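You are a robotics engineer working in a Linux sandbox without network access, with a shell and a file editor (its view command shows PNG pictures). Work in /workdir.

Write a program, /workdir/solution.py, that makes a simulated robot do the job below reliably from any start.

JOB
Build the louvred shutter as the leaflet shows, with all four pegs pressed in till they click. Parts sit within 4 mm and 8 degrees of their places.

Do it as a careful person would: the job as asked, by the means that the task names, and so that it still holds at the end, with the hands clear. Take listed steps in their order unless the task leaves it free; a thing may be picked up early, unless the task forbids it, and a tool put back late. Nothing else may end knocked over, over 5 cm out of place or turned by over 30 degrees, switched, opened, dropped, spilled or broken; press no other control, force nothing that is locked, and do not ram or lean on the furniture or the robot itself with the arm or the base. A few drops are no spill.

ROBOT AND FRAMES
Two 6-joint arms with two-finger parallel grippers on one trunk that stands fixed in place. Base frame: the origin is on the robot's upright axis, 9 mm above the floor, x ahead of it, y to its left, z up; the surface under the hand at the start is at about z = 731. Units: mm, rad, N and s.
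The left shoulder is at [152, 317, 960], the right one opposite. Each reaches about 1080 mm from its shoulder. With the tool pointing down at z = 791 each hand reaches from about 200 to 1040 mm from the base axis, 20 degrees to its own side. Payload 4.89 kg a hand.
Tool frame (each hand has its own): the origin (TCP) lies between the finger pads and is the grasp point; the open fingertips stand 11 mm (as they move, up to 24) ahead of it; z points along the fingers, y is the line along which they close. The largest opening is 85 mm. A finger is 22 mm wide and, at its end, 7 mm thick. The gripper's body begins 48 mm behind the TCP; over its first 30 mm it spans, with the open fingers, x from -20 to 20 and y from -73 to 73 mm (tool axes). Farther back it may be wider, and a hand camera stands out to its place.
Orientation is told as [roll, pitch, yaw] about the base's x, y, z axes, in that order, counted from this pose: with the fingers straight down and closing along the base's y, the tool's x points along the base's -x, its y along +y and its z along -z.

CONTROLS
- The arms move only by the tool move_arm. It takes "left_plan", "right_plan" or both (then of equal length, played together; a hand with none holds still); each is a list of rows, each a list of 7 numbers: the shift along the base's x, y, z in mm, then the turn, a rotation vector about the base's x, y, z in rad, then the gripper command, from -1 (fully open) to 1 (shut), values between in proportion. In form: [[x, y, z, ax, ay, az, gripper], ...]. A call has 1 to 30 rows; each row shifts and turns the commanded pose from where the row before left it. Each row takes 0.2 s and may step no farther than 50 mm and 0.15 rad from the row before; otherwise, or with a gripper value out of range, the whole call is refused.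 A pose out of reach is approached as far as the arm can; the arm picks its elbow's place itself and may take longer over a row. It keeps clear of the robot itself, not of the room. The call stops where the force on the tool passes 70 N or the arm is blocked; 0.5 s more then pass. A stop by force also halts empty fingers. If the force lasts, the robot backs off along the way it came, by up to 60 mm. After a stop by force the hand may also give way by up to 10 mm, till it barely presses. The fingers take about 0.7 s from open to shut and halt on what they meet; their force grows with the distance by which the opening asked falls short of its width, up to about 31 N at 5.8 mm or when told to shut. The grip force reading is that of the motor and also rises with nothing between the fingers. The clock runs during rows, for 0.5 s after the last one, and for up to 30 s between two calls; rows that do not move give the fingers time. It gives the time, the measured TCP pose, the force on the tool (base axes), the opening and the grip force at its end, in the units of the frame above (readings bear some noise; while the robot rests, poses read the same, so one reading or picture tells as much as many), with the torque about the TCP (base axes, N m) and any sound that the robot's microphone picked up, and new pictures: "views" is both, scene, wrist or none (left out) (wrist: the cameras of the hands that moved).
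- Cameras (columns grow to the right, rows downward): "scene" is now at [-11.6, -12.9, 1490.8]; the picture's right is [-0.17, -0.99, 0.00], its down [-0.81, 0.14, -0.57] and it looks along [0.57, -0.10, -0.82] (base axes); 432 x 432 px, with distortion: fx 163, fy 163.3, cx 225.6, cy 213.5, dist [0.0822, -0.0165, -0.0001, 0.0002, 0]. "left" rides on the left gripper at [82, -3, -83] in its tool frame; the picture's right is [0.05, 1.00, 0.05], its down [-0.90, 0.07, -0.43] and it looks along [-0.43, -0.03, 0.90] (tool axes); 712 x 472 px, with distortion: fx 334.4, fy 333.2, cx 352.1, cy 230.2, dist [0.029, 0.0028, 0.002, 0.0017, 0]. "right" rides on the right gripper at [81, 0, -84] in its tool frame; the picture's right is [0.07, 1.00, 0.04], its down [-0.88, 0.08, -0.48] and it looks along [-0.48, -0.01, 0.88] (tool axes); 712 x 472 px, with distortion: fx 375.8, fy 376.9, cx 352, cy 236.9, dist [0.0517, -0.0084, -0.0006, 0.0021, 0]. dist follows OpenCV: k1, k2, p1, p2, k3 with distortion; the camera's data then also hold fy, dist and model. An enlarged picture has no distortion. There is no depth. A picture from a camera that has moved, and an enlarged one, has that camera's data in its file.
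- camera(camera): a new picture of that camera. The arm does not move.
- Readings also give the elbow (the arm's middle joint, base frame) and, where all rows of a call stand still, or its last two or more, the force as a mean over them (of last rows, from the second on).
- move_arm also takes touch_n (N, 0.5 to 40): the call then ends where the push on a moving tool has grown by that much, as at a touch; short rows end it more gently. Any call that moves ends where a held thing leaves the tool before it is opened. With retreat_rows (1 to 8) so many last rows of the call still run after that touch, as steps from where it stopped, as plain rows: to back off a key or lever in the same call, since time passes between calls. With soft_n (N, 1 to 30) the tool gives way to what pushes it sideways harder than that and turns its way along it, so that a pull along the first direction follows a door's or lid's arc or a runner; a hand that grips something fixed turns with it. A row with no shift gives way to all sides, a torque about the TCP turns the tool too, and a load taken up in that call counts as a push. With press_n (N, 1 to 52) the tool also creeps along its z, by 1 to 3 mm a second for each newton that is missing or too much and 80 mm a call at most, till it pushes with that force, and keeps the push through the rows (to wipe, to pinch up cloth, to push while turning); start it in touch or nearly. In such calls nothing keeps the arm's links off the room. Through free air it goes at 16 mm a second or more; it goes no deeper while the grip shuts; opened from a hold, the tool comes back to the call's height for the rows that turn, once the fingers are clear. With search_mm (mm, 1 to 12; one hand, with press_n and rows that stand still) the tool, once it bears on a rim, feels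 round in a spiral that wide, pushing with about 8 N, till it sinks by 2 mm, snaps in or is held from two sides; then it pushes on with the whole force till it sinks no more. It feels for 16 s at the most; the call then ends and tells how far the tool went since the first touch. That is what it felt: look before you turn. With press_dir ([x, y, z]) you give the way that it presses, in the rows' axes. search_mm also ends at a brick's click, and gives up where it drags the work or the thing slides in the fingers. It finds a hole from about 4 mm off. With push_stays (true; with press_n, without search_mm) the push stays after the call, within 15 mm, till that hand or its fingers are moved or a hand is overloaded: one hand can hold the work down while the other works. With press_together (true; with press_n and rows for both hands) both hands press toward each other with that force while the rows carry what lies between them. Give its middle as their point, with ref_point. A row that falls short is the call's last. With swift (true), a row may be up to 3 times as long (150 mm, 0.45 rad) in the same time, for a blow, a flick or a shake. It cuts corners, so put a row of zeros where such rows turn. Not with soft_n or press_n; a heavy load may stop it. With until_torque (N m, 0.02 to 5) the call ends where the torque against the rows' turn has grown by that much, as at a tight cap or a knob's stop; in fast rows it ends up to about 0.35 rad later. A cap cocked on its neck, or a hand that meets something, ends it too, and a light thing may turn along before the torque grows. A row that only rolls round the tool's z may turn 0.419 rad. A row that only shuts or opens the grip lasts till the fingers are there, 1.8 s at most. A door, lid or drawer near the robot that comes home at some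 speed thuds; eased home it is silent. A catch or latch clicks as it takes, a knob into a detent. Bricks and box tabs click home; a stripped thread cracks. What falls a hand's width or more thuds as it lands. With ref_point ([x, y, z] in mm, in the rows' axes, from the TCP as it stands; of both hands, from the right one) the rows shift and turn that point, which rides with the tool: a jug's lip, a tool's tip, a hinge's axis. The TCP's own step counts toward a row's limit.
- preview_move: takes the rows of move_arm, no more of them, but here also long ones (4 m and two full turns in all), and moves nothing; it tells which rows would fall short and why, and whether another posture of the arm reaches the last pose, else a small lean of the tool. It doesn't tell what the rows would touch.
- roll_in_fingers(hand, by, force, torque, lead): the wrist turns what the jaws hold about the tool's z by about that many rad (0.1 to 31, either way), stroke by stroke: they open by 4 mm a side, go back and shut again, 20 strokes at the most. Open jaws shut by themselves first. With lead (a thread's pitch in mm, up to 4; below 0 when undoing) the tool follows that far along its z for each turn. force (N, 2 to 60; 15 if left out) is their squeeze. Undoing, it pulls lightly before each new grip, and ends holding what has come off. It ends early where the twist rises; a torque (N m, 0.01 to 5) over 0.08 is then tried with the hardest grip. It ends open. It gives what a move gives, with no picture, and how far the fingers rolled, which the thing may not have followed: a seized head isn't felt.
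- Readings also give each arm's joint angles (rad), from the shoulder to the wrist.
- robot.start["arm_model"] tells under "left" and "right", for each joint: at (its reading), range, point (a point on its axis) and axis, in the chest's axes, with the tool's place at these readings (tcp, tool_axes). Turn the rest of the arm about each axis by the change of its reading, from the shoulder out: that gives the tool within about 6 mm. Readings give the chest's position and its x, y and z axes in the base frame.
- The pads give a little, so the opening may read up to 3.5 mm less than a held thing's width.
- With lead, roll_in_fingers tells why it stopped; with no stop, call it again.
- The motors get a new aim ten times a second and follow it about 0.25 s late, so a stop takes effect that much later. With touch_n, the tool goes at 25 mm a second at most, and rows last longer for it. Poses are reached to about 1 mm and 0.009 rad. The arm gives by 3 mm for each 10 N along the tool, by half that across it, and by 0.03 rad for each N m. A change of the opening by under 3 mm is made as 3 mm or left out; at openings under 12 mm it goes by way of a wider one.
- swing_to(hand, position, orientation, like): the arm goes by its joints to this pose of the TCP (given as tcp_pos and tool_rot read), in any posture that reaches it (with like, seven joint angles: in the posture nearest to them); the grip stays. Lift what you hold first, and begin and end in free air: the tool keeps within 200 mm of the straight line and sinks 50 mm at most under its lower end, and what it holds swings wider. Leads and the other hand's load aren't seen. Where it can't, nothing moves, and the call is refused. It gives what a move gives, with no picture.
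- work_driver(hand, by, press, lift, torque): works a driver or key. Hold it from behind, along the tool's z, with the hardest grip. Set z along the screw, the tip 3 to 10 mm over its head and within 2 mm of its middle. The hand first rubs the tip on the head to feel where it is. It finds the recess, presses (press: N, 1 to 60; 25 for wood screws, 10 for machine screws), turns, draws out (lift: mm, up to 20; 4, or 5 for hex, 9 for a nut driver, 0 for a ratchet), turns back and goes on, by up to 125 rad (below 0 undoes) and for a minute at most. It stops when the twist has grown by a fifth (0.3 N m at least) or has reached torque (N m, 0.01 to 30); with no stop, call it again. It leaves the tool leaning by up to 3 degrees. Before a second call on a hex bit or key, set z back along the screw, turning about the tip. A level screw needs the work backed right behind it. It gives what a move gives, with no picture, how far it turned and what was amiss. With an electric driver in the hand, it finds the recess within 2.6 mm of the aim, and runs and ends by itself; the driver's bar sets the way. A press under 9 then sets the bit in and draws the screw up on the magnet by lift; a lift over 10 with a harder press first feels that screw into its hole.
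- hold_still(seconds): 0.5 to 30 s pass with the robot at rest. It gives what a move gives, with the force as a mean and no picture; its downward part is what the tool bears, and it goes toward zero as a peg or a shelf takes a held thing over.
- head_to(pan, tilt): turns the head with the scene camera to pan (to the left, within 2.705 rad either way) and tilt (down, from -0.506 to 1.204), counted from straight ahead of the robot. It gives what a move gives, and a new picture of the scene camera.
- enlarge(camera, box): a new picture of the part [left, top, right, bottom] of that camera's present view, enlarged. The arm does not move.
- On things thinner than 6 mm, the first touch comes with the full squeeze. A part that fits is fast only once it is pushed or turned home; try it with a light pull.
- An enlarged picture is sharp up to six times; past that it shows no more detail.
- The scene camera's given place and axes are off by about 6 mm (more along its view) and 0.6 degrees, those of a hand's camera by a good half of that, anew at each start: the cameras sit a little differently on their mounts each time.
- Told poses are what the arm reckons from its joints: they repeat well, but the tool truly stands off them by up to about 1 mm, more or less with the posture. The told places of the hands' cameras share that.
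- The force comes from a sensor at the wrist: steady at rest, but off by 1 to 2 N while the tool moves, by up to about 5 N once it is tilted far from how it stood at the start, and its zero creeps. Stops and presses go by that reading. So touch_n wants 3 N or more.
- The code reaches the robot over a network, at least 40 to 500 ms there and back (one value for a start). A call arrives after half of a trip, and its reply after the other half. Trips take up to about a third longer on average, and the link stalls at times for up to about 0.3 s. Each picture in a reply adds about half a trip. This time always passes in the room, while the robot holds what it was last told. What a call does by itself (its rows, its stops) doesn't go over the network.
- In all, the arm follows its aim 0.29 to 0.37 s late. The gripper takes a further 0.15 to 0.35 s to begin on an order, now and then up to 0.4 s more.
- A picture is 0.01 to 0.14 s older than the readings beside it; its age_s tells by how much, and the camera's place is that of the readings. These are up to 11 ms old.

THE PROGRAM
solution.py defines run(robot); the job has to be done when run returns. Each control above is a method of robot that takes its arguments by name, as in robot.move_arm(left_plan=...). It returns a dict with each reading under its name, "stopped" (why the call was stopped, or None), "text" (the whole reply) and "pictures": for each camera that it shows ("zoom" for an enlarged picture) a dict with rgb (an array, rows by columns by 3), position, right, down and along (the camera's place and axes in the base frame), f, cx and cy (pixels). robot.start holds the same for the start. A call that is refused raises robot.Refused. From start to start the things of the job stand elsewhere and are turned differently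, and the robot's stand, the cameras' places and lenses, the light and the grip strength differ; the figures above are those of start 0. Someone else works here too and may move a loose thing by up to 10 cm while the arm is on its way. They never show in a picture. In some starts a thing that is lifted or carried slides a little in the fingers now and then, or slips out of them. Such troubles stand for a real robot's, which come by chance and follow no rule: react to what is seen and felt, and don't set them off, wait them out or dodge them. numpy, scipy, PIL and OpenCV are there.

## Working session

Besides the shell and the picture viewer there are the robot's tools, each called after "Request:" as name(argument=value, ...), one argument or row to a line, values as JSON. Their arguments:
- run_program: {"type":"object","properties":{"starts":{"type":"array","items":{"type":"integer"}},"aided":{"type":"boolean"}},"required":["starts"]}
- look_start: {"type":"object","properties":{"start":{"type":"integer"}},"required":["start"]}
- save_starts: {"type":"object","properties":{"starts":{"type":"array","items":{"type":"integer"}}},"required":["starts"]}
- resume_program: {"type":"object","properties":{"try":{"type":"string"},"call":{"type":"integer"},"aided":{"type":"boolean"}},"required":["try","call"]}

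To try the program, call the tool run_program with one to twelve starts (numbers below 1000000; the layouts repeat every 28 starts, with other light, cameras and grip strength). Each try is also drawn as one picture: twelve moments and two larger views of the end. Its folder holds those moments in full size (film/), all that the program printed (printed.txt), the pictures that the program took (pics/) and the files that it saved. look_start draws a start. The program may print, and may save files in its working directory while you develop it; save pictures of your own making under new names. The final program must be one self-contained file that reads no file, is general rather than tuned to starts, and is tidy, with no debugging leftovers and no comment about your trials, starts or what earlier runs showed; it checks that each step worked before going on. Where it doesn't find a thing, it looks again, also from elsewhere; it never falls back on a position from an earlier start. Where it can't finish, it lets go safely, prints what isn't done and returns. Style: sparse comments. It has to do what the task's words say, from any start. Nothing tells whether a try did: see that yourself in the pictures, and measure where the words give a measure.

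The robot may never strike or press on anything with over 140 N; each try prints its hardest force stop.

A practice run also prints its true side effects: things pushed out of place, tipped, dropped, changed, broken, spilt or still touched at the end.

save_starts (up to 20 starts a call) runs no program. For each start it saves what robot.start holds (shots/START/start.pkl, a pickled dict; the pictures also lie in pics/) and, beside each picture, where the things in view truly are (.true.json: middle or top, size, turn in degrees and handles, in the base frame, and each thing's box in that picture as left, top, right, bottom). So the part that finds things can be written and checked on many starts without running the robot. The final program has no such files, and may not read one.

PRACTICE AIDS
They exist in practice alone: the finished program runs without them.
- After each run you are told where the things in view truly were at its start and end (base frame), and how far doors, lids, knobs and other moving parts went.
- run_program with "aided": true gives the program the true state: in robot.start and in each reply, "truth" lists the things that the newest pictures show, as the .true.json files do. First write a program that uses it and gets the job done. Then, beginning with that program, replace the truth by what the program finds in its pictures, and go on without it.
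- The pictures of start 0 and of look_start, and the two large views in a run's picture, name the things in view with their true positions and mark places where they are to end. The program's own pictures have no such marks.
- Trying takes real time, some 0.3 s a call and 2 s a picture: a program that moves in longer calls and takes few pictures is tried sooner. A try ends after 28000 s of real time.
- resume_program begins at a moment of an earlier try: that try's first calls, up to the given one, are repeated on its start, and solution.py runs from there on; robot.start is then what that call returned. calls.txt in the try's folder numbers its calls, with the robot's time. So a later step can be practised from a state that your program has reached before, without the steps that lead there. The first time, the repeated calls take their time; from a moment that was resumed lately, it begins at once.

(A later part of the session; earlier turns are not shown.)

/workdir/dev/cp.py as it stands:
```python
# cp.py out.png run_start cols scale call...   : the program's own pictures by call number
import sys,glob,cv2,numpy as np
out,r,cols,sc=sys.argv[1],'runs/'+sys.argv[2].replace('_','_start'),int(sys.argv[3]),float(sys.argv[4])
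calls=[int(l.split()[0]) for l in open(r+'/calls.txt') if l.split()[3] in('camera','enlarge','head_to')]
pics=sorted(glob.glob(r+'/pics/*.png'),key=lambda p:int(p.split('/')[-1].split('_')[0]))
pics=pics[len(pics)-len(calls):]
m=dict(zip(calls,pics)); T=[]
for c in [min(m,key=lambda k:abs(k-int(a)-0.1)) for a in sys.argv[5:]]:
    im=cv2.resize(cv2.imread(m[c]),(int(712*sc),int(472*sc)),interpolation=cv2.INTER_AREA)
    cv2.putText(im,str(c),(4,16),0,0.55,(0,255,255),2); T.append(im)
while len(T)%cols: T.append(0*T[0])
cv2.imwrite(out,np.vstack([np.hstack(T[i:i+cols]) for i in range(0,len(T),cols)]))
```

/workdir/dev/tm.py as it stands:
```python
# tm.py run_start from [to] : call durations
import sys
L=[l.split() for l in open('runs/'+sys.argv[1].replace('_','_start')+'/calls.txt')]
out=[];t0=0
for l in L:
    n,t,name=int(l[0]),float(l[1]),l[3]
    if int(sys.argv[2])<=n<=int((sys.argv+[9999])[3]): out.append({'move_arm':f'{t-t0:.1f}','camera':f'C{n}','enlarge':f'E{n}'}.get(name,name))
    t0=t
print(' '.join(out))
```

Request:
resume_program(
  try="038_start2074",
  call=266,
  aided=true,
)

```text
start 2074: the program ran to its end; ended at 570 s after 1 calls; force stops 0; side effects: sh strip0 is still touched; picture: runs/039_start2074/film.png
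truly, at the start (base frame, mm): white shutter frame middle [844.0, -66.0, 757.0], turned -99.0 degrees; teal slat middle [694.0, -328.0, 764.0], turned 165.0 degrees; teal slat middle [729.0, -337.0, 764.0], turned 165.0 degrees; teal slat middle [764.0, -346.0, 764.0], turned 165.0 degrees; teal slat middle [799.0, -355.0, 764.0], turned 165.0 degrees; teal slat middle [833.0, -364.0, 764.0], turned 165.0 degrees; teal slat middle [868.0, -373.0, 764.0], turned 165.0 degrees; teal slat middle [903.0, -382.0, 764.0], turned 165.0 degrees; teal slat middle [938.0, -391.0, 764.0], turned 165.0 degrees; white cover strip middle [1001.0, 226.0, 758.0], turned 72.0 degrees; white cover strip middle [930.0, 269.0, 758.0], turned 74.0 degrees; slat board middle [816.0, -360.0, 746.0], turned -15.0 degrees
truly, at the end (base frame, mm): white shutter frame middle [844.0, -66.0, 757.0], turned -99.0 degrees; teal slat middle [859.0, 39.0, 756.0], turned 81.0 degrees; teal slat middle [855.0, 9.0, 756.0], turned -99.0 degrees; teal slat middle [837.0, -110.0, 756.0], turned -99.0 degrees; teal slat middle [828.0, -169.0, 756.0], turned 81.0 degrees; teal slat middle [832.0, -139.0, 756.0], turned 81.0 degrees; teal slat middle [850.0, -21.0, 756.0], turned 81.0 degrees; teal slat middle [841.0, -80.0, 756.0], turned 81.0 degrees; teal slat middle [845.0, -50.0, 756.0], turned 81.0 degrees; white cover strip middle [1002.0, 225.0, 758.0], turned 72.0 degrees; white cover strip middle [748.0, -52.0, 782.0], turned -99.0 degrees; peg board middle [922.0, 272.0, 752.0], turned 164.0 degrees; pink wrapped soap middle [1071.0, 555.0, 744.0], turned -141.0 degrees; shutter leaflet middle [1151.0, -87.0, 867.0], turned -97.0 degrees; folded red t-shirt middle [911.0, 701.0, 765.0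], turned -95.0 degrees
{'left_tcp_pos': [1014.6, 274.2, 774.1], 'left_tool_rot': [0.246, -0.001, -1.873], 'left_contact_force': [-0.5, -0.3, 0.8], 'left_mean force': [-0.33, -0.04, 0.83], 'left_moment': [0.04, -0.04, -0.01], 'left_opening': 42.0, 'left_finger_force': 40.3, 'left_elbow': [474.2, 416.1, 1054.2]}
[([1002.0, 225.0, 758.0], 0), ([748.0, -52.0, 782.0], 0)]
```

```bash
cd /workdir && ./build.sh; python dev/tm.py 038_2065 405 450; python dev/tm.py 038_2065 530 590; python dev/cp.py v/a.png 038_2065 3 0.6 415 420 425 433 435 437; sed -n 1,62p src/70_bench.py; cat dev/hooks.py | head -40 | cut -c1-200; sed -n 1,30p dev/mock.py | cut -c1-220
```

```text
5.7 C406 8.5 E408 1.9 E410 2.3 2.7 1.7 2.2 E415 6.1 E417 C418 E419 1.7 1.7 1.6 5.5 C424 2.4 C426 3.4 E428 3.0 C430 2.8 C432 4.2 E434 2.7 E436 3.7 E438 4.3 E440 8.8 C442 2.6 C444 3.4 E446 2.9 C448 3.4 C450
E530 4.0 C532 3.8 C534 4.8 E536 3.1 E538 11.3 6.9 1.1 C542 2.5 C544 3.7 E546 2.7 C548 7.0 6.2 C551 4.4 E553 2.9 E555 11.7 7.0 1.1 C559 2.5 C561 3.4 E563 3.0 C565 7.6 1.1 4.2 C569 4.4 E571 3.1 E573 7.8 C575 7.6 4.0 C578 3.4 E580 2.8 C582 3.4 C584 8.4 2.3 E587 3.5 E589 9.8
# ------------------------------------------------------------ getting about

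USUAL_TABLE = 740


class Bench:
    """The robot, what it knows of the table, and how it gets about there."""

    def __init__(self, robot):
        self.robot = robot
        self.hands = []
        self.hands += [Hand(robot, "left", 1, self.hands), Hand(robot, "right", -1, self.hands)]
        self.scene = Camera(robot, "scene", self.hands)
        self.bearing = robot.start["head pan, tilt"][0]
        self.table = USUAL_TABLE
        self.frame = None
        self.fixtures, self.loose, self.doubted = {}, [], {}
        self.built = []  # posed in the frame's axes
        self.hauled = {}
        self.grips = []  # those tried since the last part went home
        self.barren = []  # where a close look showed no peg
        self.setbacks = 0
        self.rng = np.random.default_rng(0)

    def parts(self, *but):
        standing = [part for part in (self.frame, *self.fixtures.values(), *self.loose) if part and part not in but]
        return standing + [Part(part.shape, self.frame.pose @ part.pose) for part in self.built if part not in but]

    def boxes(self, *but):
        return [box for part in self.parts(*but) for box in part.boxes()]

    def obstacles(self, *but):
        return self.boxes(*but) + [Box.between((300, -2000, 0), (2000, 2000, self.table))]

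    def other(self, hand):
        return self.hands[hand is self.hands[0]]

    def laden(self):
        return [hand for hand in self.hands if hand.load]

    def varied(self, costs):
        """Costs with some chance mixed in after setbacks, so that a bad choice isn't repeated."""
        return costs * (1 + 0.25 * max(self.setbacks - 1, 0) * self.rng.random(np.shape(costs)))

    def dither(self):
        return np.clip(self.setbacks - 1, 0, 4) * self.rng.uniform(-0.4, 0.4, 3) * (1, 1, 0)

    def way_to(self, hand, target):
        """The room to spare on the lowest free way to a pose, and the poses along it."""
        linkage = hand.linkage
        boxes = self.obstacles() + self.other(hand).bulk()
        ends = linkage.posture(np.array([hand.pose, target]))
        routes = []
        for height, farthest in ((0, 2000), (130, 2000), (200, 2000), (200, 620), (300, 620), (240, 500), (380, 500)):
            lifted = np.maximum(ends, np.r_[-9, 0, self.table + height, -9, -9, -9])
            drawn_in = np.minimum(lifted, np.r_[9, farthest, 2000, 9, 9, 9])
            poses = linkage.route([ends[0], lifted[0], *drawn_in, lifted[1], ends[1]])
            from_ends = np.minimum(length(at(poses) - at(hand.pose)), length(at(poses) - at(target)))
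            gaps = hand.gap(poses, max(hand.opening, hand.asked), boxes, True)
            excess = (gaps - np.minimum(0.2 * from_ends, 25)).min()
            if linkage.spare_reach(poses[1:], max(STEEPEST, *linkage.raised(ends)) + 0.05, 0.1).min() > -8:
                routes.append((excess, poses))
"""Kinematic stand-in for the robot with a flat-shaded renderer, for dry runs."""
import sys,os,pickle,glob,time,numpy as np,cv2
from scipy.spatial.transform import Rotation
os.chdir('/workdir'); cv2.setNumThreads(1)
for f in sorted(glob.glob('src/[1-4]*.py')): exec(compile(open(f).read(),f,'exec'))
def faces(box,col):
    return [(place(box.pose,np.array([u+a+b,u-a+b,u-a-b,u+a-b])*box.half),box.pose[:3,:3]@u,col) for u in np.r_[np.eye(3),-np.eye(3)] for a in[np.roll(abs(u),1)] for b in[np.cross(u,a)]]
RING=turn(Z,np.arange(16)*np.pi/8)[:,:3,0]
def disc(P,c,r,col,s=1): return [(place(P,c+r*RING+.15*s*Z),s*P[:3,2],col)]
def pegfaces(P):
    pr=[(-19,2),(-15,3.85),(5,3.85),(5,8),(16.5,8),(19,6)]; col=(170,70,35); o=disc(P,19*Z,6,col)+disc(P,-19*Z,2,col,-1)
    for (z,r),(z2,r2) in zip(pr,pr[1:]):
        for a,b in zip(RING,np.roll(RING,-1,0)):
            q=place(P,[z*Z+r*a,z*Z+r*b,z2*Z+r2*b,z2*Z+r2*a]); o.append((q,unit(np.cross(q[1]-q[0],q[3]-q[0])),col))
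    return o
def hullfaces(pts):
    from scipy.spatial import ConvexHull
    o=[]
    for e in np.unique(ConvexHull(pts).equations.round(4)+0.,axis=0):
        q=pts[abs(pts@e[:3]+e[3])<.05]; r=(q-q.mean(0))@axes_pose(0*Z,(.3,.5,.8),e[:3])[:3,:3]; o.append((q[np.argsort(heading(r))],e[:3]))
    return o
SLATF=hullfaces(np.array([c*(np.array((3,88,20))-1+a) for c in grid((-1,1),(-1,1),(-1,1)) for a in np.eye(3)]))
class Mock:
    class Refused(Exception): pass
    def __init__(s,n):
        s.st=pickle.load(open(f'shots/{n%28}/start.pkl','rb')); W=pickle.load(open('dev/worlds.pkl','rb'))[n%28]
        s.F,s.tray,s.rack,s.leaf=W['F'],W['tray'],W['rack'],W['leaf']; s.tz=s.F[2,3]
        s.parts=[[k,P] for k in('slat','strip','peg') for P in W[k]]
        s.lens={k:View(p) for k,p in s.st['pictures'].items()}; s.T={}; s.op={}; s.held={}; s.M={}; s.clock=0; s.calls=0; s.pics=0
        for h in('left','right'):cat: dev/hooks.py: No such file or directory
```

View /workdir/v/a.png

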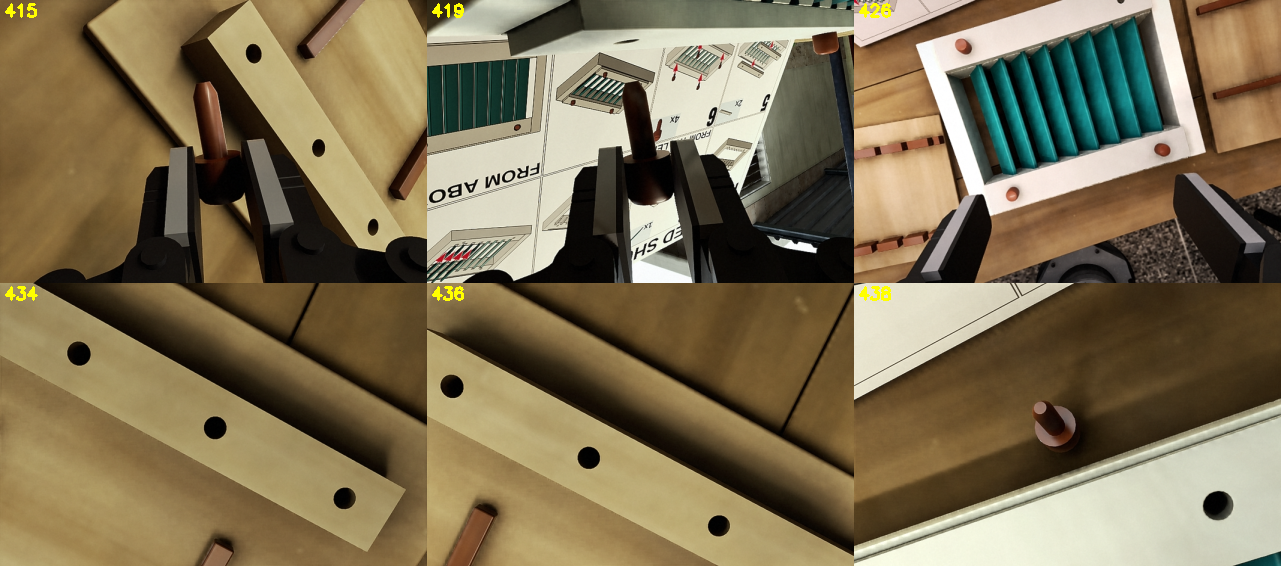

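```bash
cd /workdir && ls && wc -l src/*.py && cat src/80_job.py
```

```text
__pycache__
build.sh
dev
dump.py
final_v10.py
final_v7.py
final_v9.py
pics
runs
sheet.py
shots
solution.py
src
src_v1
src_v10
src_v2
src_v3
src_v4
src_v5
src_v6
src_v7
src_v8
src_v9
start0
v
   157 src/10_geometry.py
   126 src/20_kinematics.py
    53 src/30_views.py
   174 src/40_shapes.py
   311 src/50_seeing.py
    90 src/55_grasps.py
   139 src/60_robot.py
   133 src/70_bench.py
   311 src/75_scout.py
   584 src/80_job.py
  2078 total
# ---------------------------------------------------------------------- job

def bare_rail(views, seat):
    """How well the frame's own holes show under a strip's seat."""
    return fit(views, LAID_STRIP, seat @ shift(-12 * Z), ON_RAIL, 1.5)[1]


class Job(Scout):
    def effort(self, hand, poses, ways, opening, boxes):
        """The cost of working at each pose and leaving it by its way; infinite where that can't be done."""
        stages = np.array([shift(share * ways) @ poses for share in (0, 0.15, 0.4, 1)])
        reach = hand.linkage.spare_reach(stages).min(0)
        gap = np.where(reach > 0, 60.0, 0.0)
        for stage in stages:
            free = gap > 0
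            if free.any():
                gap[free] = np.minimum(gap[free], hand.gap(stage[free], opening, boxes))
        return np.where(gap > 0, 4 * (1 + poses[..., 2, 2]) + 1 / (abs(gap) + 1) + 15 / (abs(reach) + 8), np.inf)

    def taking(self, hand, kind, part):
        """The cost of picking a part up, by flip and grasp. It is higher where the fingers have little play."""
        poses = part.pose @ kind.flips[:, None] @ kind.grasps
        costs = np.full(poses.shape[:2], np.inf)
        for width in set(kind.widths):
            some = np.tile(kind.widths == width, (len(poses), 1))
            for play, surcharge in ((4, 8), (8, 2), (14, 0)):
                efforts = self.effort(hand, poses[some], upward(poses[some]), width + play, self.obstacles(part))
                costs[some] = np.minimum(costs[some], efforts + surcharge)
                some[some] = np.isfinite(efforts)
        for grip in self.grips:
            near, alike = length(at(poses) - at(grip)) / 30, length(poses[..., :3, 2] - grip[:3, 2]) / 0.2
            costs += np.exp(-near ** 2) * (3 + 8 * np.exp(-alike ** 2))
        return costs + kind.costs

    def homing(self, hand, kind, seat, grasps):
        """For each grasp: the least cost of bringing the part to a seat, and where to let go, in the seat's axes."""
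        goals = (shift(np.outer(kind.shorts, Z))[:, None] @ kind.flips).reshape(-1, 4, 4)
        seat = self.frame.pose @ seat
        costs = self.effort(hand, seat @ goals[:, None] @ grasps, kind.way_out(seat, goals[:, None]), kind.width + 7, self.obstacles())
        costs = self.varied(costs + 1.5 * goals[:, 2, 3:] / kind.shorts.max())
        return costs.min(0), goals[costs.argmin(0)]

    def reaches(self, hand, kind, seat):
        return np.isfinite(self.homing(hand, kind, seat, kind.grasps[kind.widths == kind.width][::3])[0]).any()

    def prospects(self, hand, kind, seat):
        """For each grasp: the cost of going on to a seat, by way of the other hand if need be."""
        marks, fitting = place(inv(kind.grasps), kind.marks), kind.widths == kind.width
        blind = ~(hand.camera.frames(marks, kind.width) & (marks[..., 0] > -30)).any(1)
        crowding = length(place(kind.grasps, -60 * Z)[:, :2]) < 45
        costs = HANDOVER * (1 if self.reaches(self.other(hand), kind, seat) else 2) + 4.0 * crowding + 7 * fitting
        costs[fitting] = np.minimum(self.homing(hand, kind, seat, kind.grasps[fitting])[0], costs[fitting])
        return costs + 3 * blind

    def in_the_way(self, part):
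        return self.over_frame(at(part.pose)) or part.pose[2, 3] > self.table + 40

    def plan_pick(self, kind, seats):
        """Shares the parts among the open seats, and gives hand, part and grasp for the first."""
        parts = self.of_kind(kind.shape)
        if not parts:
            raise Setback(f"no {kind.name} was found")
        taking = self.varied(np.array([[self.taking(hand, kind, part) for part in parts] for hand in self.hands]))
        onward = np.array([[self.prospects(hand, kind, seat) for seat in seats[:len(parts)]] for hand in self.hands])
        table = np.minimum((onward[:, :, None] + taking.min(2)[:, None]).min((0, 3)), 100)
        table[0] = np.where(table[0] < 100, table[0] - [200 * self.in_the_way(part) for part in parts], 1000)
        p = linear_sum_assignment(table)[1][0]
        costs = taking[:, p] + onward[:, :1]
        h, flip, grasp = np.unravel_index(costs.argmin(), costs.shape)
        if np.isinf(costs.min()):
            self.free_up(kind, parts[p])
            raise Setback(f"no {kind.name} can be gripped")
        parts[p].pose = parts[p].pose @ kind.flips[flip]
        return self.hands[h], parts[p], grasp

    def close_views(self, camera, shape, pose):
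        return [camera.zoom(at(pose), 45) if shape is PEG else camera.look()]

    def roomy_opening(self, hand, poses, width, plays, boxes):
        """The widest opening that leaves about as much room outside the fingers as between them."""
        roomy = (play for play in plays if hand.gap(poses, min(width + play + min(play, 6), WIDEST), boxes).min() > 0)
        return min(width + next(roomy, plays[-1]), WIDEST)

    def grip(self, hand, target, width, way, boxes):
        hand.asked = self.roomy_opening(hand, shift(np.outer((0, 0.1, 0.3, 0.6), way)) @ target, width, (18, 12, 8, 6, 4), boxes)
        hand.way_out = way
        for aside in np.outer((0, 0.3, -0.3), min(hand.asked - width, 8) * Y):
            hand.line(shift(0.55 * way) @ target @ shift(aside), 10, 3)
            if hand.feel(target @ shift(aside), 5) < (1.8 if width == STRIPS.width else 3.5) or not hand.touched:
                break
        else:
            raise Setback("the fingers met something")
        if hand.touched:
            hand.line(shift(Z) @ hand.pose)
        hand.jaws(0)
        if not -3.5 < hand.opening - width < 2:
            hand.jaws(max(width, hand.opening) + 6)
            raise Setback("the grip missed")

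    def close_in(self, hand, part, grasp, width):
        """Brings the hand near a part and finds just how that lies."""
        shape, boxes, others = part.shape, self.obstacles(part), self.boxes(part)
        stand_off = shift(upward(part.pose @ grasp)) @ part.pose @ grasp
        opening = self.roomy_opening(hand, stand_off[None], width, (WIDEST, 30, 10), boxes)
        beside = shift(10 * Z) @ stand_off @ shift(np.outer((-40, 40), Y))
        costs = self.effort(hand, beside, 0 * Z, opening, boxes)
        views = []
        for pose in [beside[costs.argmin()]] * int(np.isfinite(costs.min())) + [stand_off]:
            self.go(hand, pose, opening)
            views += self.close_views(hand.camera, shape, part.pose)
        guesses = [part.pose, *(part.pose @ shift(k * end) for k in (9, 18, 27) for end in shape.ends)]
        lies_flat = shape is SLAT and abs(part.pose[2, 0]) > 0.999
        spread = sliding(shape, part.pose[2, :3], 3, 0.1 if lies_flat else 0.6)
        pose, support = max((best_fit(views, shape, guesses, spread, reach, others, 0.6) for reach in (5, 2)), key=lambda pair: pair[1])
        if support < 0.6 and len(views) > 1 and shape is not PEG:
            free = best_fit(views, shape, shift(4 * Z) @ guesses, (5, 5, 5, 0.1, 0.1, 0.1), 9)
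            pose, support = free if free[1] > 0.62 else (pose, support)
        if support < 0.4 - 0.04 * min(self.setbacks, 3):
            raise Setback("the part is not where it was")
        part.pose = pose

    def pick(self, kind, seats):
        for _ in range(2):
            hand, part, g = self.plan_pick(kind, seats)
            planned = place(part.pose, kind.shape.hull)
            self.close_in(hand, part, kind.grasps[g], kind.widths[g])
            if abs(place(part.pose, kind.shape.hull) - planned)[:, 2].max() < 5:
                break
        target = part.pose @ kind.grasps[g]
        self.grips.append(target)
        self.grip(hand, target, kind.widths[g], upward(target), self.obstacles(part))
        hand.take(part, kind.widths[g])
        self.loose.remove(part)
        hand.back_out()
        return hand

    def haul(self, part, move):
        """Slides the frame or a board over the table by one of its rails."""
        for hand in self.laden():
            self.park(hand)
        free = [hand for hand in self.hands if not hand.load]
        if part is self.frame:
            self.view_frame(hands=free)
        elif not self.find_board([self.peer(self.above(at(part.pose), 50), 300, hands=free).look()], part.shape, at(part.pose)):
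            raise Setback("the board is not where it was")
        grasps, costs, (width, *_) = map(np.concatenate, zip(*HANDLES[part.shape]))
        poses = part.pose @ grasps
        boxes = [box for box in self.obstacles() if 2 * box.half[:2].min() != width]
        costs = costs + [sum(self.effort(hand, shift(k * move) @ poses, 60 * Z, width + 12, boxes * (1 - k)) for k in (0, 1))
                         for hand in free]
        if np.isinf(costs.min()):
            raise Setback("no rail can be gripped")
        h, k = np.unravel_index(costs.argmin(), costs.shape)
        hand = free[h]
        self.go(hand, shift(60 * Z) @ poses[k], width + 18)
        self.grip(hand, poses[k], width, 60 * Z, boxes)
        start = at(hand.pose)
        hand.feel(shift(move) @ hand.pose, 20)
        move = (at(hand.pose) - start) * (1, 1, 0)
        part.pose, self.hauled[part] = shift(move) @ part.pose, self.hauled.get(part, 0) + move
        hand.jaws(width + 12)
        hand.back_out()

    def budge(self, part, toward=None):
        """Hauls a thing a little way: toward the nearer shoulder, if no other way is given."""
        if toward is None:
            toward = min((hand.linkage.shoulder - at(part.pose) for hand in self.hands), key=length)
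        moves = turn(Z, (0, 0.3, -0.3, 0.6, -0.6))[:, :3, :3] @ unit(toward * (1, 1, 0)) * 40
        rims = place(shift(moves) @ part.pose, part.shape.hull)
        free = clearance(rims, np.zeros(rims.shape[1]), self.boxes(part, *self.loose, *self.built)) > 3
        free &= length(self.hauled.get(part, 0) + moves) < 125
        if free.any():
            self.haul(part, moves[free.argmax()])

    def fingertips_on(self, spots, move, boxes):
        """The hand and pose that best bring the shut fingertips down on one of some spots, to go on by a move."""
        poses = (spots[:, None, None] @ headings(0, 15)[:, None] @ PRESSES).reshape(-1, 4, 4)
        costs = self.varied(np.array([sum(self.effort(hand, shift(k * move) @ poses, 40 * Z, 0, boxes) for k in (0, 1)) / 2
                                      + 0.1 * abs(hand.linkage.posture(poses)[:, 5]) + length(at(hand.pose) - at(spots[0])) / 5000
                                      for hand in self.hands]))
        h, k = np.unravel_index(costs.argmin(), costs.shape)
        return (self.hands[h], poses[k]) if np.isfinite(costs.min()) else (None, None)

    def drag(self, kind, part):
        """Draws a part that can't be gripped to where it can, with the fingertips on its top. Tells whether it did."""
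        start, boxes, body = part.pose, self.obstacles(part), part.boxes()[-1]
        hull, lengthwise = place(start, kind.shape.hull), start[:3, :3] @ np.subtract(*kind.marks)
        moves = DRAGS @ turn(Z, -heading(lengthwise))[:3, :3]
        room = clearance(hull + (np.linspace(0, 1, 8)[:, None, None] * moves)[:, :, None], np.zeros(len(hull)), boxes)
        free = (room.min(0) > min(room[0, 0], 0) - 2.5) & [self.inland(at(start) + move) > 0 for move in moves]
        top = at(body.pose) + Z / (abs(body.pose[2, :3]) / body.half).max()
        spots = flat_pose(top + np.outer((0, 0.2, -0.2), lengthwise * (kind is not PEGS)), heading(lengthwise))
        for move in moves[free]:
            part.pose = shift(move) @ start
            if min(self.taking(hand, kind, part).min() for hand in self.hands) < 30:
                hand, pose = self.fingertips_on(spots, move, boxes)
                if hand:
                    self.go(hand, shift(35 * Z) @ pose, 0)
                    hand.way_out = 50 * Z
                    hand.feel(shift(-15 * Z) @ pose)
                    hand.line(shift(move + 5 * unit(move)) @ hand.pose, 5, press_n=6, press_dir=[0, 0, -1])
                    return True
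        part.pose = start
        return False

    def free_up(self, kind, part):
        """Moves a part that can't be gripped, or else the board that it lies on or beside."""
        racked = kind is SLATS and abs(part.pose[2, 2]) > 0.9 and part.pose[2, 3] > self.table + 25
        if not racked and self.drag(kind, part):
            return
        for board in (self.fixtures[shape] for shape in (RACK, TRAY) if shape in self.fixtures):
            apart = board.boxes()[0].distance(self.above(at(part.pose), 5))
            if apart < 40:
                self.budge(board, at(board.pose) - at(part.pose) if apart > 0 else None)

    def refine_hold(self, hand, views, pose, play, wobble):
        """Gives the hold that the hand's own views show near a pose, and its support."""
        spread = sliding(hand.load, hand.hold[1, :3], play, wobble)
        found = [fit(views, hand.load, pose, spread, reach, self.boxes()) for reach in (1.2, 4)]
        holds = [(inv(hand.pose) @ pose, support) for pose, support in found]
        return max((pair for pair in holds if hand.could_hold(pair[0])), key=lambda pair: pair[1], default=(inv(hand.pose) @ pose, 0))

    def measure_hold(self, hand, views):
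        """Finds how the part sits in the fingers, from the views of this hand and the other."""
        shape, others = hand.load, self.boxes()
        spread = sliding(shape, hand.hold[1, :3], 8, 1.5)
        found = best_fit(views, shape, hand.pose @ SLIDES @ hand.squared(hand.hold), spread, 7, others)
        slid = [found[0] @ shift(k * end) for k in (15, 30, 45) for end in shape.ends if found[1] < 0.6]
        pose, support = ranked(views, shape, [found, *(fit(views, shape, pose, spread, 7, others) for pose in slid)], others)[0]
        if support < 0.3:
            raise OutOfSight("the part does not show in the fingers")
        hand.hold = self.refine_hold(hand, views[:1], hand.pose @ hand.squared(inv(hand.pose) @ pose), 0.6, 0.3)[0]

    def check_hold(self, hand, least=0.55):
        """Looks at the held part, and has the other hand look too if it seems to have slid."""
        shape, thought = hand.load, hand.pose @ hand.hold
        views = self.close_views(hand.camera, shape, thought)
        hold, support = self.refine_hold(hand, views, thought, 1.5, 0.6)
        if support > least and length(place(hold, shape.hull) - place(hand.hold, shape.hull)).max() < 3:
            hand.hold = hold
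            return views
        witness, closing = self.other(hand), hand.pose[:3, 1]
        sight = closing * np.sign(closing[:2] @ (at(thought) - witness.linkage.shoulder)[:2]) - 0.7 * Z
< truncated lines 282-331 >
... @ kind.grasps[g], kind.widths[g], way, giver.blinds())
        taker.take(Part(kind.shape, giver.pose @ giver.hold), kind.widths[g])
        taker.way_out, giver.way_out = None, -60 * giver.pose[:3, 2]
        giver.release(10)
        giver.back_out()
        return taker

    def lay_down(self, hand, seats):
        """Lays a badly held peg on a bare board and picks again. Gives the hand that then has it, or None."""
        for board in self.fixtures.keys() & (RACK, TRAY):
            spot = self.above(at(self.fixtures[board].pose), 18.5)
            lying = shift(spot) @ headings(0, 20, 100, heading(hand.linkage.shoulder - spot)) @ turn(Y, np.pi / 2)
            poses = (lying[:, None] @ PEGS.flips @ inv(hand.hold)).reshape(-1, 4, 4)
            costs = self.effort(hand, poses, 60 * Z, hand.width + 10, self.obstacles())
            if np.isfinite(costs.min()) and all(length(at(part.pose) - spot) > 55 for part in self.loose):
                self.go(hand, shift(40 * Z) @ poses[costs.argmin()])
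                hand.way_out = 60 * Z
                hand.feel(poses[costs.argmin()])
                self.loose.append(Part(PEG, hand.pose @ hand.hold))
                hand.release(10)
                hand.back_out()
                return self.pick(PEGS, seats)
        return None

    def ease_in(self, hand, seat, goal, end, brink, bite, aside):
        """Leads a part that barely fits between two stops in by one end, sets that to its stop and lowers the other."""
        flip = shift(-at(goal)) @ goal @ inv(hand.hold)

        def leaning(lead, along, short):
            return seat @ shift(along * lead + aside + short * Z) @ turn(np.cross(Z, lead), bite / length(end)) @ flip

        def merit(lead):
            return min(hand.linkage.spare_reach(leaning(lead, -3, brink)), 5) + lead @ flip[:3, 0]

        lead = max((unit(end), -unit(end)), key=merit)
        hand.line(leaning(lead, -3, brink + bite + 5), 10)
        level = seat @ shift(0.5 * lead + aside + max(brink - bite - 1, goal[2, 3]) * Z) @ flip
        return hand.feel(leaning(lead, -3, brink), 5) < 4 and hand.feel(leaning(lead, 1.2, brink), 6) < 3 and hand.feel(level, 8) < 4

    def lower(self, hand, seat, goal, force):
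        """Gives the distance from its seat at which the held part stopped."""
        return hand.feel(seat @ goal @ inv(hand.hold), force) + goal[2, 3]

    def insert_slat(self, hand, frame, seat, goal):
        seat = frame @ seat @ shift(-0.7 * X)  # a seated slat leans on one wall of its slot
        if not self.ease_in(hand, seat, goal, 88 * Y, 44.5, 6, 0 * X) or self.lower(hand, seat, goal, 10) > 34:
            return False
        with contextlib.suppress(OutOfSight):
            self.check_hold(hand, 0.35)
        return self.setbacks > 2 or place(inv(seat) @ hand.pose @ hand.hold, (-88 * Y, 88 * Y))[:, 2].max() < 38

    def insert_strip(self, hand, frame, seat, goal):
        inward = -np.sign(seat[1, 3]) * Y
        return self.ease_in(hand, frame @ seat, goal, 135 * X, 4.5, 4.5, 2 * inward) and self.lower(hand, frame @ seat, goal, 10) < 7

    def insert_peg(self, hand, frame, seat, goal):
        """Feels with the peg's tip for the strip's hole, and draws the strip against the rail's lip, where the holes line up."""
        strip = min((part for part in self.built if part.shape is STRIP), key=lambda part: length(at(part.pose) - at(seat)))
        hole, views = seat[0, 3] * X, self.close_views(hand.camera, PEG, hand.pose @ hand.hold)
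        seen, support = fit(views, STRIP, frame @ strip.pose, sliding(STRIP, Z, 1), 2.5, self.boxes(strip) + hand.carried())
        frame = shift(place(seen, hole) - place(frame @ strip.pose, hole)) @ frame if support > 0.3 else frame
        clear, entered = shift(np.outer((28, 17), Z) - at(goal)) @ goal
        for probe in PROBES:
            upper = frame @ shift(place(strip.pose, hole) + Z + probe)
            hand.line(upper @ clear @ inv(hand.hold), 10)
            if self.lower(hand, upper, entered, 4) < 21:
                break
            hand.line(upper @ clear @ inv(hand.hold), 10)
        else:
            return False
        start, to_lip = at(hand.pose), (at(seat) - place(strip.pose, hole)) * (1, 1, 0) + 2 * np.sign(seat[1, 3]) * Y
        hand.feel(shift(frame[:3, :3] @ (to_lip + self.dither())) @ hand.pose)
        return self.lower(hand, shift((at(hand.pose) - start) * (1, 1, 0) - 2 * Z) @ upper, goal, 5) < 20

    def regrip(self, hand, kind, seats):
        """A peg that is handed over goes from head to stem or from stem to head; where that won't do, it is laid down."""
        if kind is not PEGS:
            lay = False
        elif hand.width == kind.width:
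            lay = self.reaches(hand, kind, seats[0])
        else:
            lay = hand.width == PEG_LENGTH or not self.reaches(self.other(hand), kind, seats[0])
        return (lay and self.lay_down(hand, seats)) or self.hand_over(hand, kind, seats[0])

    def bring(self, kind, seats):
        again = bool(self.laden())
        hand = self.laden()[0] if again else self.pick(kind, seats)
        for passes in range(4):
            if hand.width == kind.width:
                self.check_hold(hand, 1 if again and not passes else 0.55)
                (cost,), (goal,) = self.homing(hand, kind, seats[0], inv(hand.hold)[None])
                if np.isfinite(cost):
                    break
            if passes == 3:
                if min(length(at(self.frame.pose @ seats[0]) - other.linkage.shoulder) for other in self.hands) > 750:
                    self.budge(self.frame)
                raise Setback(f"the {kind.name}'s place is out of reach")
            hand = self.regrip(hand, kind, seats)
        if kind is PEGS and self.setbacks:
            self.recheck_strip(at(seats[0]))
        beside = -0.5 * at(seats[0]) * Y * (kind is STRIPS)  # a strip right above its rail would hide it
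        self.go(hand, self.frame.pose @ seats[0] @ shift(beside + kind.hover * Z - at(goal)) @ goal @ inv(hand.hold) @ shift(-20 * Z))
        views = self.check_hold(hand)
        frame = self.check_frame([hand.camera.look()] if kind is PEGS else views) @ shift(self.dither())
        hand.way_out = kind.way_out(frame @ seats[0], goal)
        if not {SLATS: self.insert_slat, STRIPS: self.insert_strip, PEGS: self.insert_peg}[kind](hand, frame, seats[0], goal):
            raise Setback(f"the {kind.name} did not go in")
        hand.release(7)
        hand.back_out()

    def sitting(self, kind, seat):
        """The pose, in the frame's axes, of the part that a look shows in a seat or part way in, or None.

        One that lies askew there counts as loose.
        """
        if kind is SLATS:
            views, frame = self.view_frame(0.8 * seat[0, 3], 255, 0.25 * X - Z)
            shape, offsets, spread = SLAT, np.outer(range(0, 33, 8), Z), (0.5, FIXED, 4, 0.05, 0.01, 0.005)
        elif kind is STRIPS:
            views, frame = self.view_frame()
            shape, offsets, spread = LAID_STRIP, grid((0, -6, 6), (0, -6, 6), (0,)), ON_RAIL
        else:
            frame = self.view_frame()[1]
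            views = self.close_views(self.peer(place(frame @ seat, 15 * Z), 220, (0.6, 0, -1)), PEG, frame @ seat)
            shape, offsets, spread = PEG, np.outer(range(0, 19, 3), Z), (1.5, 1.5, 4, 0.05, 0.05, FIXED)
        alike = [Box(frame @ box.pose, box.half + 3) for part in self.built if part.shape is shape for box in part.boxes()]
        pose, support = best_fit(views, shape, frame @ seat @ shift(offsets), spread, 4, self.boxes() + alike, 0.85)
        if support < 0.55 or (kind is STRIPS and support < bare_rail(views, frame @ seat)):
            return None
        off = kind.offsets(frame @ seat, pose)
        if length(off[:, :3 if kind is STRIPS else 2]).max() < (6 if kind is PEGS else 3.5):
            return inv(frame) @ pose
        if fit(views, kind.shape, pose, spread, 2, self.boxes())[1] > 0.5:
            self.loose.append(Part(kind.shape, pose))
        return None

    def push_on(self, slat, seat):
        """Pushes a slat that sticks in its slot on, near its higher end."""
        off = SLATS.offsets(seat, slat)[:, 2]
        top = place(self.frame.pose @ slat, SLATS.marks[off.argmax()] * (1, 0.3, 1)) + Z
        move = -off.max() * (self.frame.pose @ seat)[:3, 2]
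        hand, pose = self.fingertips_on(shift([top]), move, self.obstacles())
        if hand:
            self.go(hand, shift(35 * Z) @ pose, 0)
            hand.way_out = 50 * Z
            hand.feel(pose)
            hand.feel(shift(move) @ pose, 6)

    def press(self, peg):
        """Pushes a peg that stands in its hole home with the shut fingertips."""
        top = place(self.frame.pose, np.r_[place(peg, 15 * Z)[:2], PEGS.seats[0, 2, 3] + PEG_LENGTH / 2])
        hand, pose = self.fingertips_on(shift([top]), 0 * Z, self.obstacles())
        if not hand:
            raise Setback("the peg's head is out of reach")
        self.go(hand, shift(35 * Z) @ pose, 0)
        hand.way_out, hand.clicked = 40 * Z, False
        if hand.feel(shift(-3 * Z) @ pose) > 24 or not hand.touched:
            raise Setback("the peg's head is not where it should be")
        for force in (16, 22, 28, 35, 43, 52):  # by degrees, or the hand slams down when the peg gives
            if not hand.clicked:
                hand.play(hand.pose[None], 14, press_n=force, press_dir=[0, 0, -1])
        hand.line(shift(20 * Z) @ hand.pose, 5)
        if not hand.clicked and (self.setbacks < 2 or hand.feel(shift(-3 * Z) @ pose) > 5):
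            raise Setback("the peg did not click")
        hand.back_out()

    def regroup(self):
        for hand in self.hands:
            if not hand.load and hand.asked == 0 and hand.opening > 1:
                hand.jaws(hand.opening + 8)
            hand.back_out()
        try:
            self.view_frame()
        except Setback:
            pose, support = self.spot_frame(self.overview())
            if support > 0.35:
                self.frame.pose = flat_pose(self.above(at(pose), 0), heading(pose[:3, 0] * (pose[:3, 0] @ self.frame.pose[:3, 0])))
            self.view_frame()

    def recheck_slats(self):
        """Makes sure that no slat has left its slot."""
        (view,), frame = self.view_frame()
        for slat in list(self.built):
            points = place(frame @ slat.pose, np.outer(range(-60, 61, 5), Y))
            points = points[view.sees(points)]
            if len(points) > 10 and teal(view.sample(view.project(points))).mean() < 0.2:
                self.built.remove(slat)

    def recheck_strip(self, hole):
        """Notes how the strip over a hole lies now. It may have swung about its one peg or, with none, have left its place."""
        seat, pivot = STRIPS.seats[int(hole[1] > 0)], shift(hole * (-1, 1, 1))
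        strip, *pegs = [part for part in self.built if abs(part.pose[1, 3] - hole[1]) < 30]
        views, frame = self.view_frame(hole[0] / 2)
        guesses = [strip.pose, *(pivot @ turn(Z, np.linspace(-0.1, 0.1, 9)) @ inv(pivot) @ seat), *(seat @ shift((-6 * Y, 6 * Y)))]
        pose, support = best_fit(views, LAID_STRIP, frame @ guesses, ON_RAIL, 4, self.boxes(strip), 0.85)
        if support > max(0.6, bare_rail(views, frame @ seat) - 0.08) and (abs(STRIPS.offsets(frame @ seat, pose)) < (3.5, 20, 3)).all():
            strip.pose = inv(frame) @ pose
        elif not pegs and not self.laden():
            self.built.remove(strip)
            raise Setback("the strip has left its place")

    def next_seats(self):
        kind = next(kind for kind in KINDS if self.open_seats(kind))
        return kind, self.open_seats(kind)

    def take_stock(self):
        """Looks at how things stand after a setback. Gives the pose of a part that already is in the next seat, or None."""
        self.regroup()
        if self.laden():
            return None
        kind, (seat, *_) = self.next_seats()
        self.forget(kind.shape)
        pose = self.sitting(kind, seat)
        if pose is not None and self.setbacks % 2 == 0 and kind.offsets(seat, pose)[:, 2].max() > 8:
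            self.loose.append(Part(kind.shape, self.frame.pose @ pose))
            return None
        return pose

    def fill(self):
        """Gets a part into the next open seat."""
        if len(self.built) == len(SLATS.seats) and not self.setbacks:
            self.recheck_slats()
        pose = self.take_stock() if self.setbacks else None
        kind, seats = self.next_seats()
        if pose is None:
            if kind is PEGS and not self.laden():
                self.recheck_strip(at(seats[0]))
            if len(seats) == len(kind.seats) and not self.setbacks:
                self.forget(kind.shape)
            if not self.laden() and self.missing(kind.shape) > 0:
                self.find(kind.shape)
            self.bring(kind, seats)
            pose = self.sitting(kind, seats[0])
        if pose is None:
            raise Setback(f"the {kind.name} does not sit in its place")
        if kind is SLATS and kind.offsets(seats[0], pose)[:, 2].max() > 3.5:
            self.push_on(pose, seats[0])
            raise Setback("the slat sticks in its slot")
        if kind is PEGS:
            self.press(pose)
        self.built.append(Part(kind.shape, pose if kind is STRIPS else seats[0]))
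        self.grips = []

    def persist(self, step, *args):
        for self.setbacks in range(12):
            try:
                return step(*args)
            except (Setback, self.robot.Refused, np.linalg.LinAlgError) as setback:
                reason = str(setback)
                print(f"Setback: {reason}.")
        raise GiveUp(reason)

    def withdraw(self):
        """Sets down whatever is still held and takes the hands away."""
        for hand in self.hands:
            hand.back_out()
            if hand.load:
                top = hand.pose
                hand.feel(shift((self.table - hand.pose[2, 3]) * Z) @ top)
                hand.way_out = at(top) - at(hand.pose)
                hand.release(10)
                hand.back_out()
        for hand in self.hands:
            self.park(hand)

    def put_back(self):
        for part, moved in self.hauled.items():
            if length(moved) > 10:
                self.regroup()
                self.haul(part, -moved)

    def assemble(self):
        self.persist(self.survey)
        for _ in range(20):
            if any(map(self.open_seats, KINDS)):
                self.persist(self.fill)
        self.persist(self.put_back)


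def run(robot):
    job = Job(robot)
    try:
        job.assemble()
    except GiveUp as reason:
        print(f"Stopped: {reason}.")
    for kind in KINDS:
        if job.open_seats(kind):
            print(f"Not done: {len(job.open_seats(kind))} of the {len(kind.seats)} {kind.name}s.")
    try:
        job.persist(job.withdraw)
    except GiveUp as reason:
        print(f"The hands are not clear: {reason}.")
```

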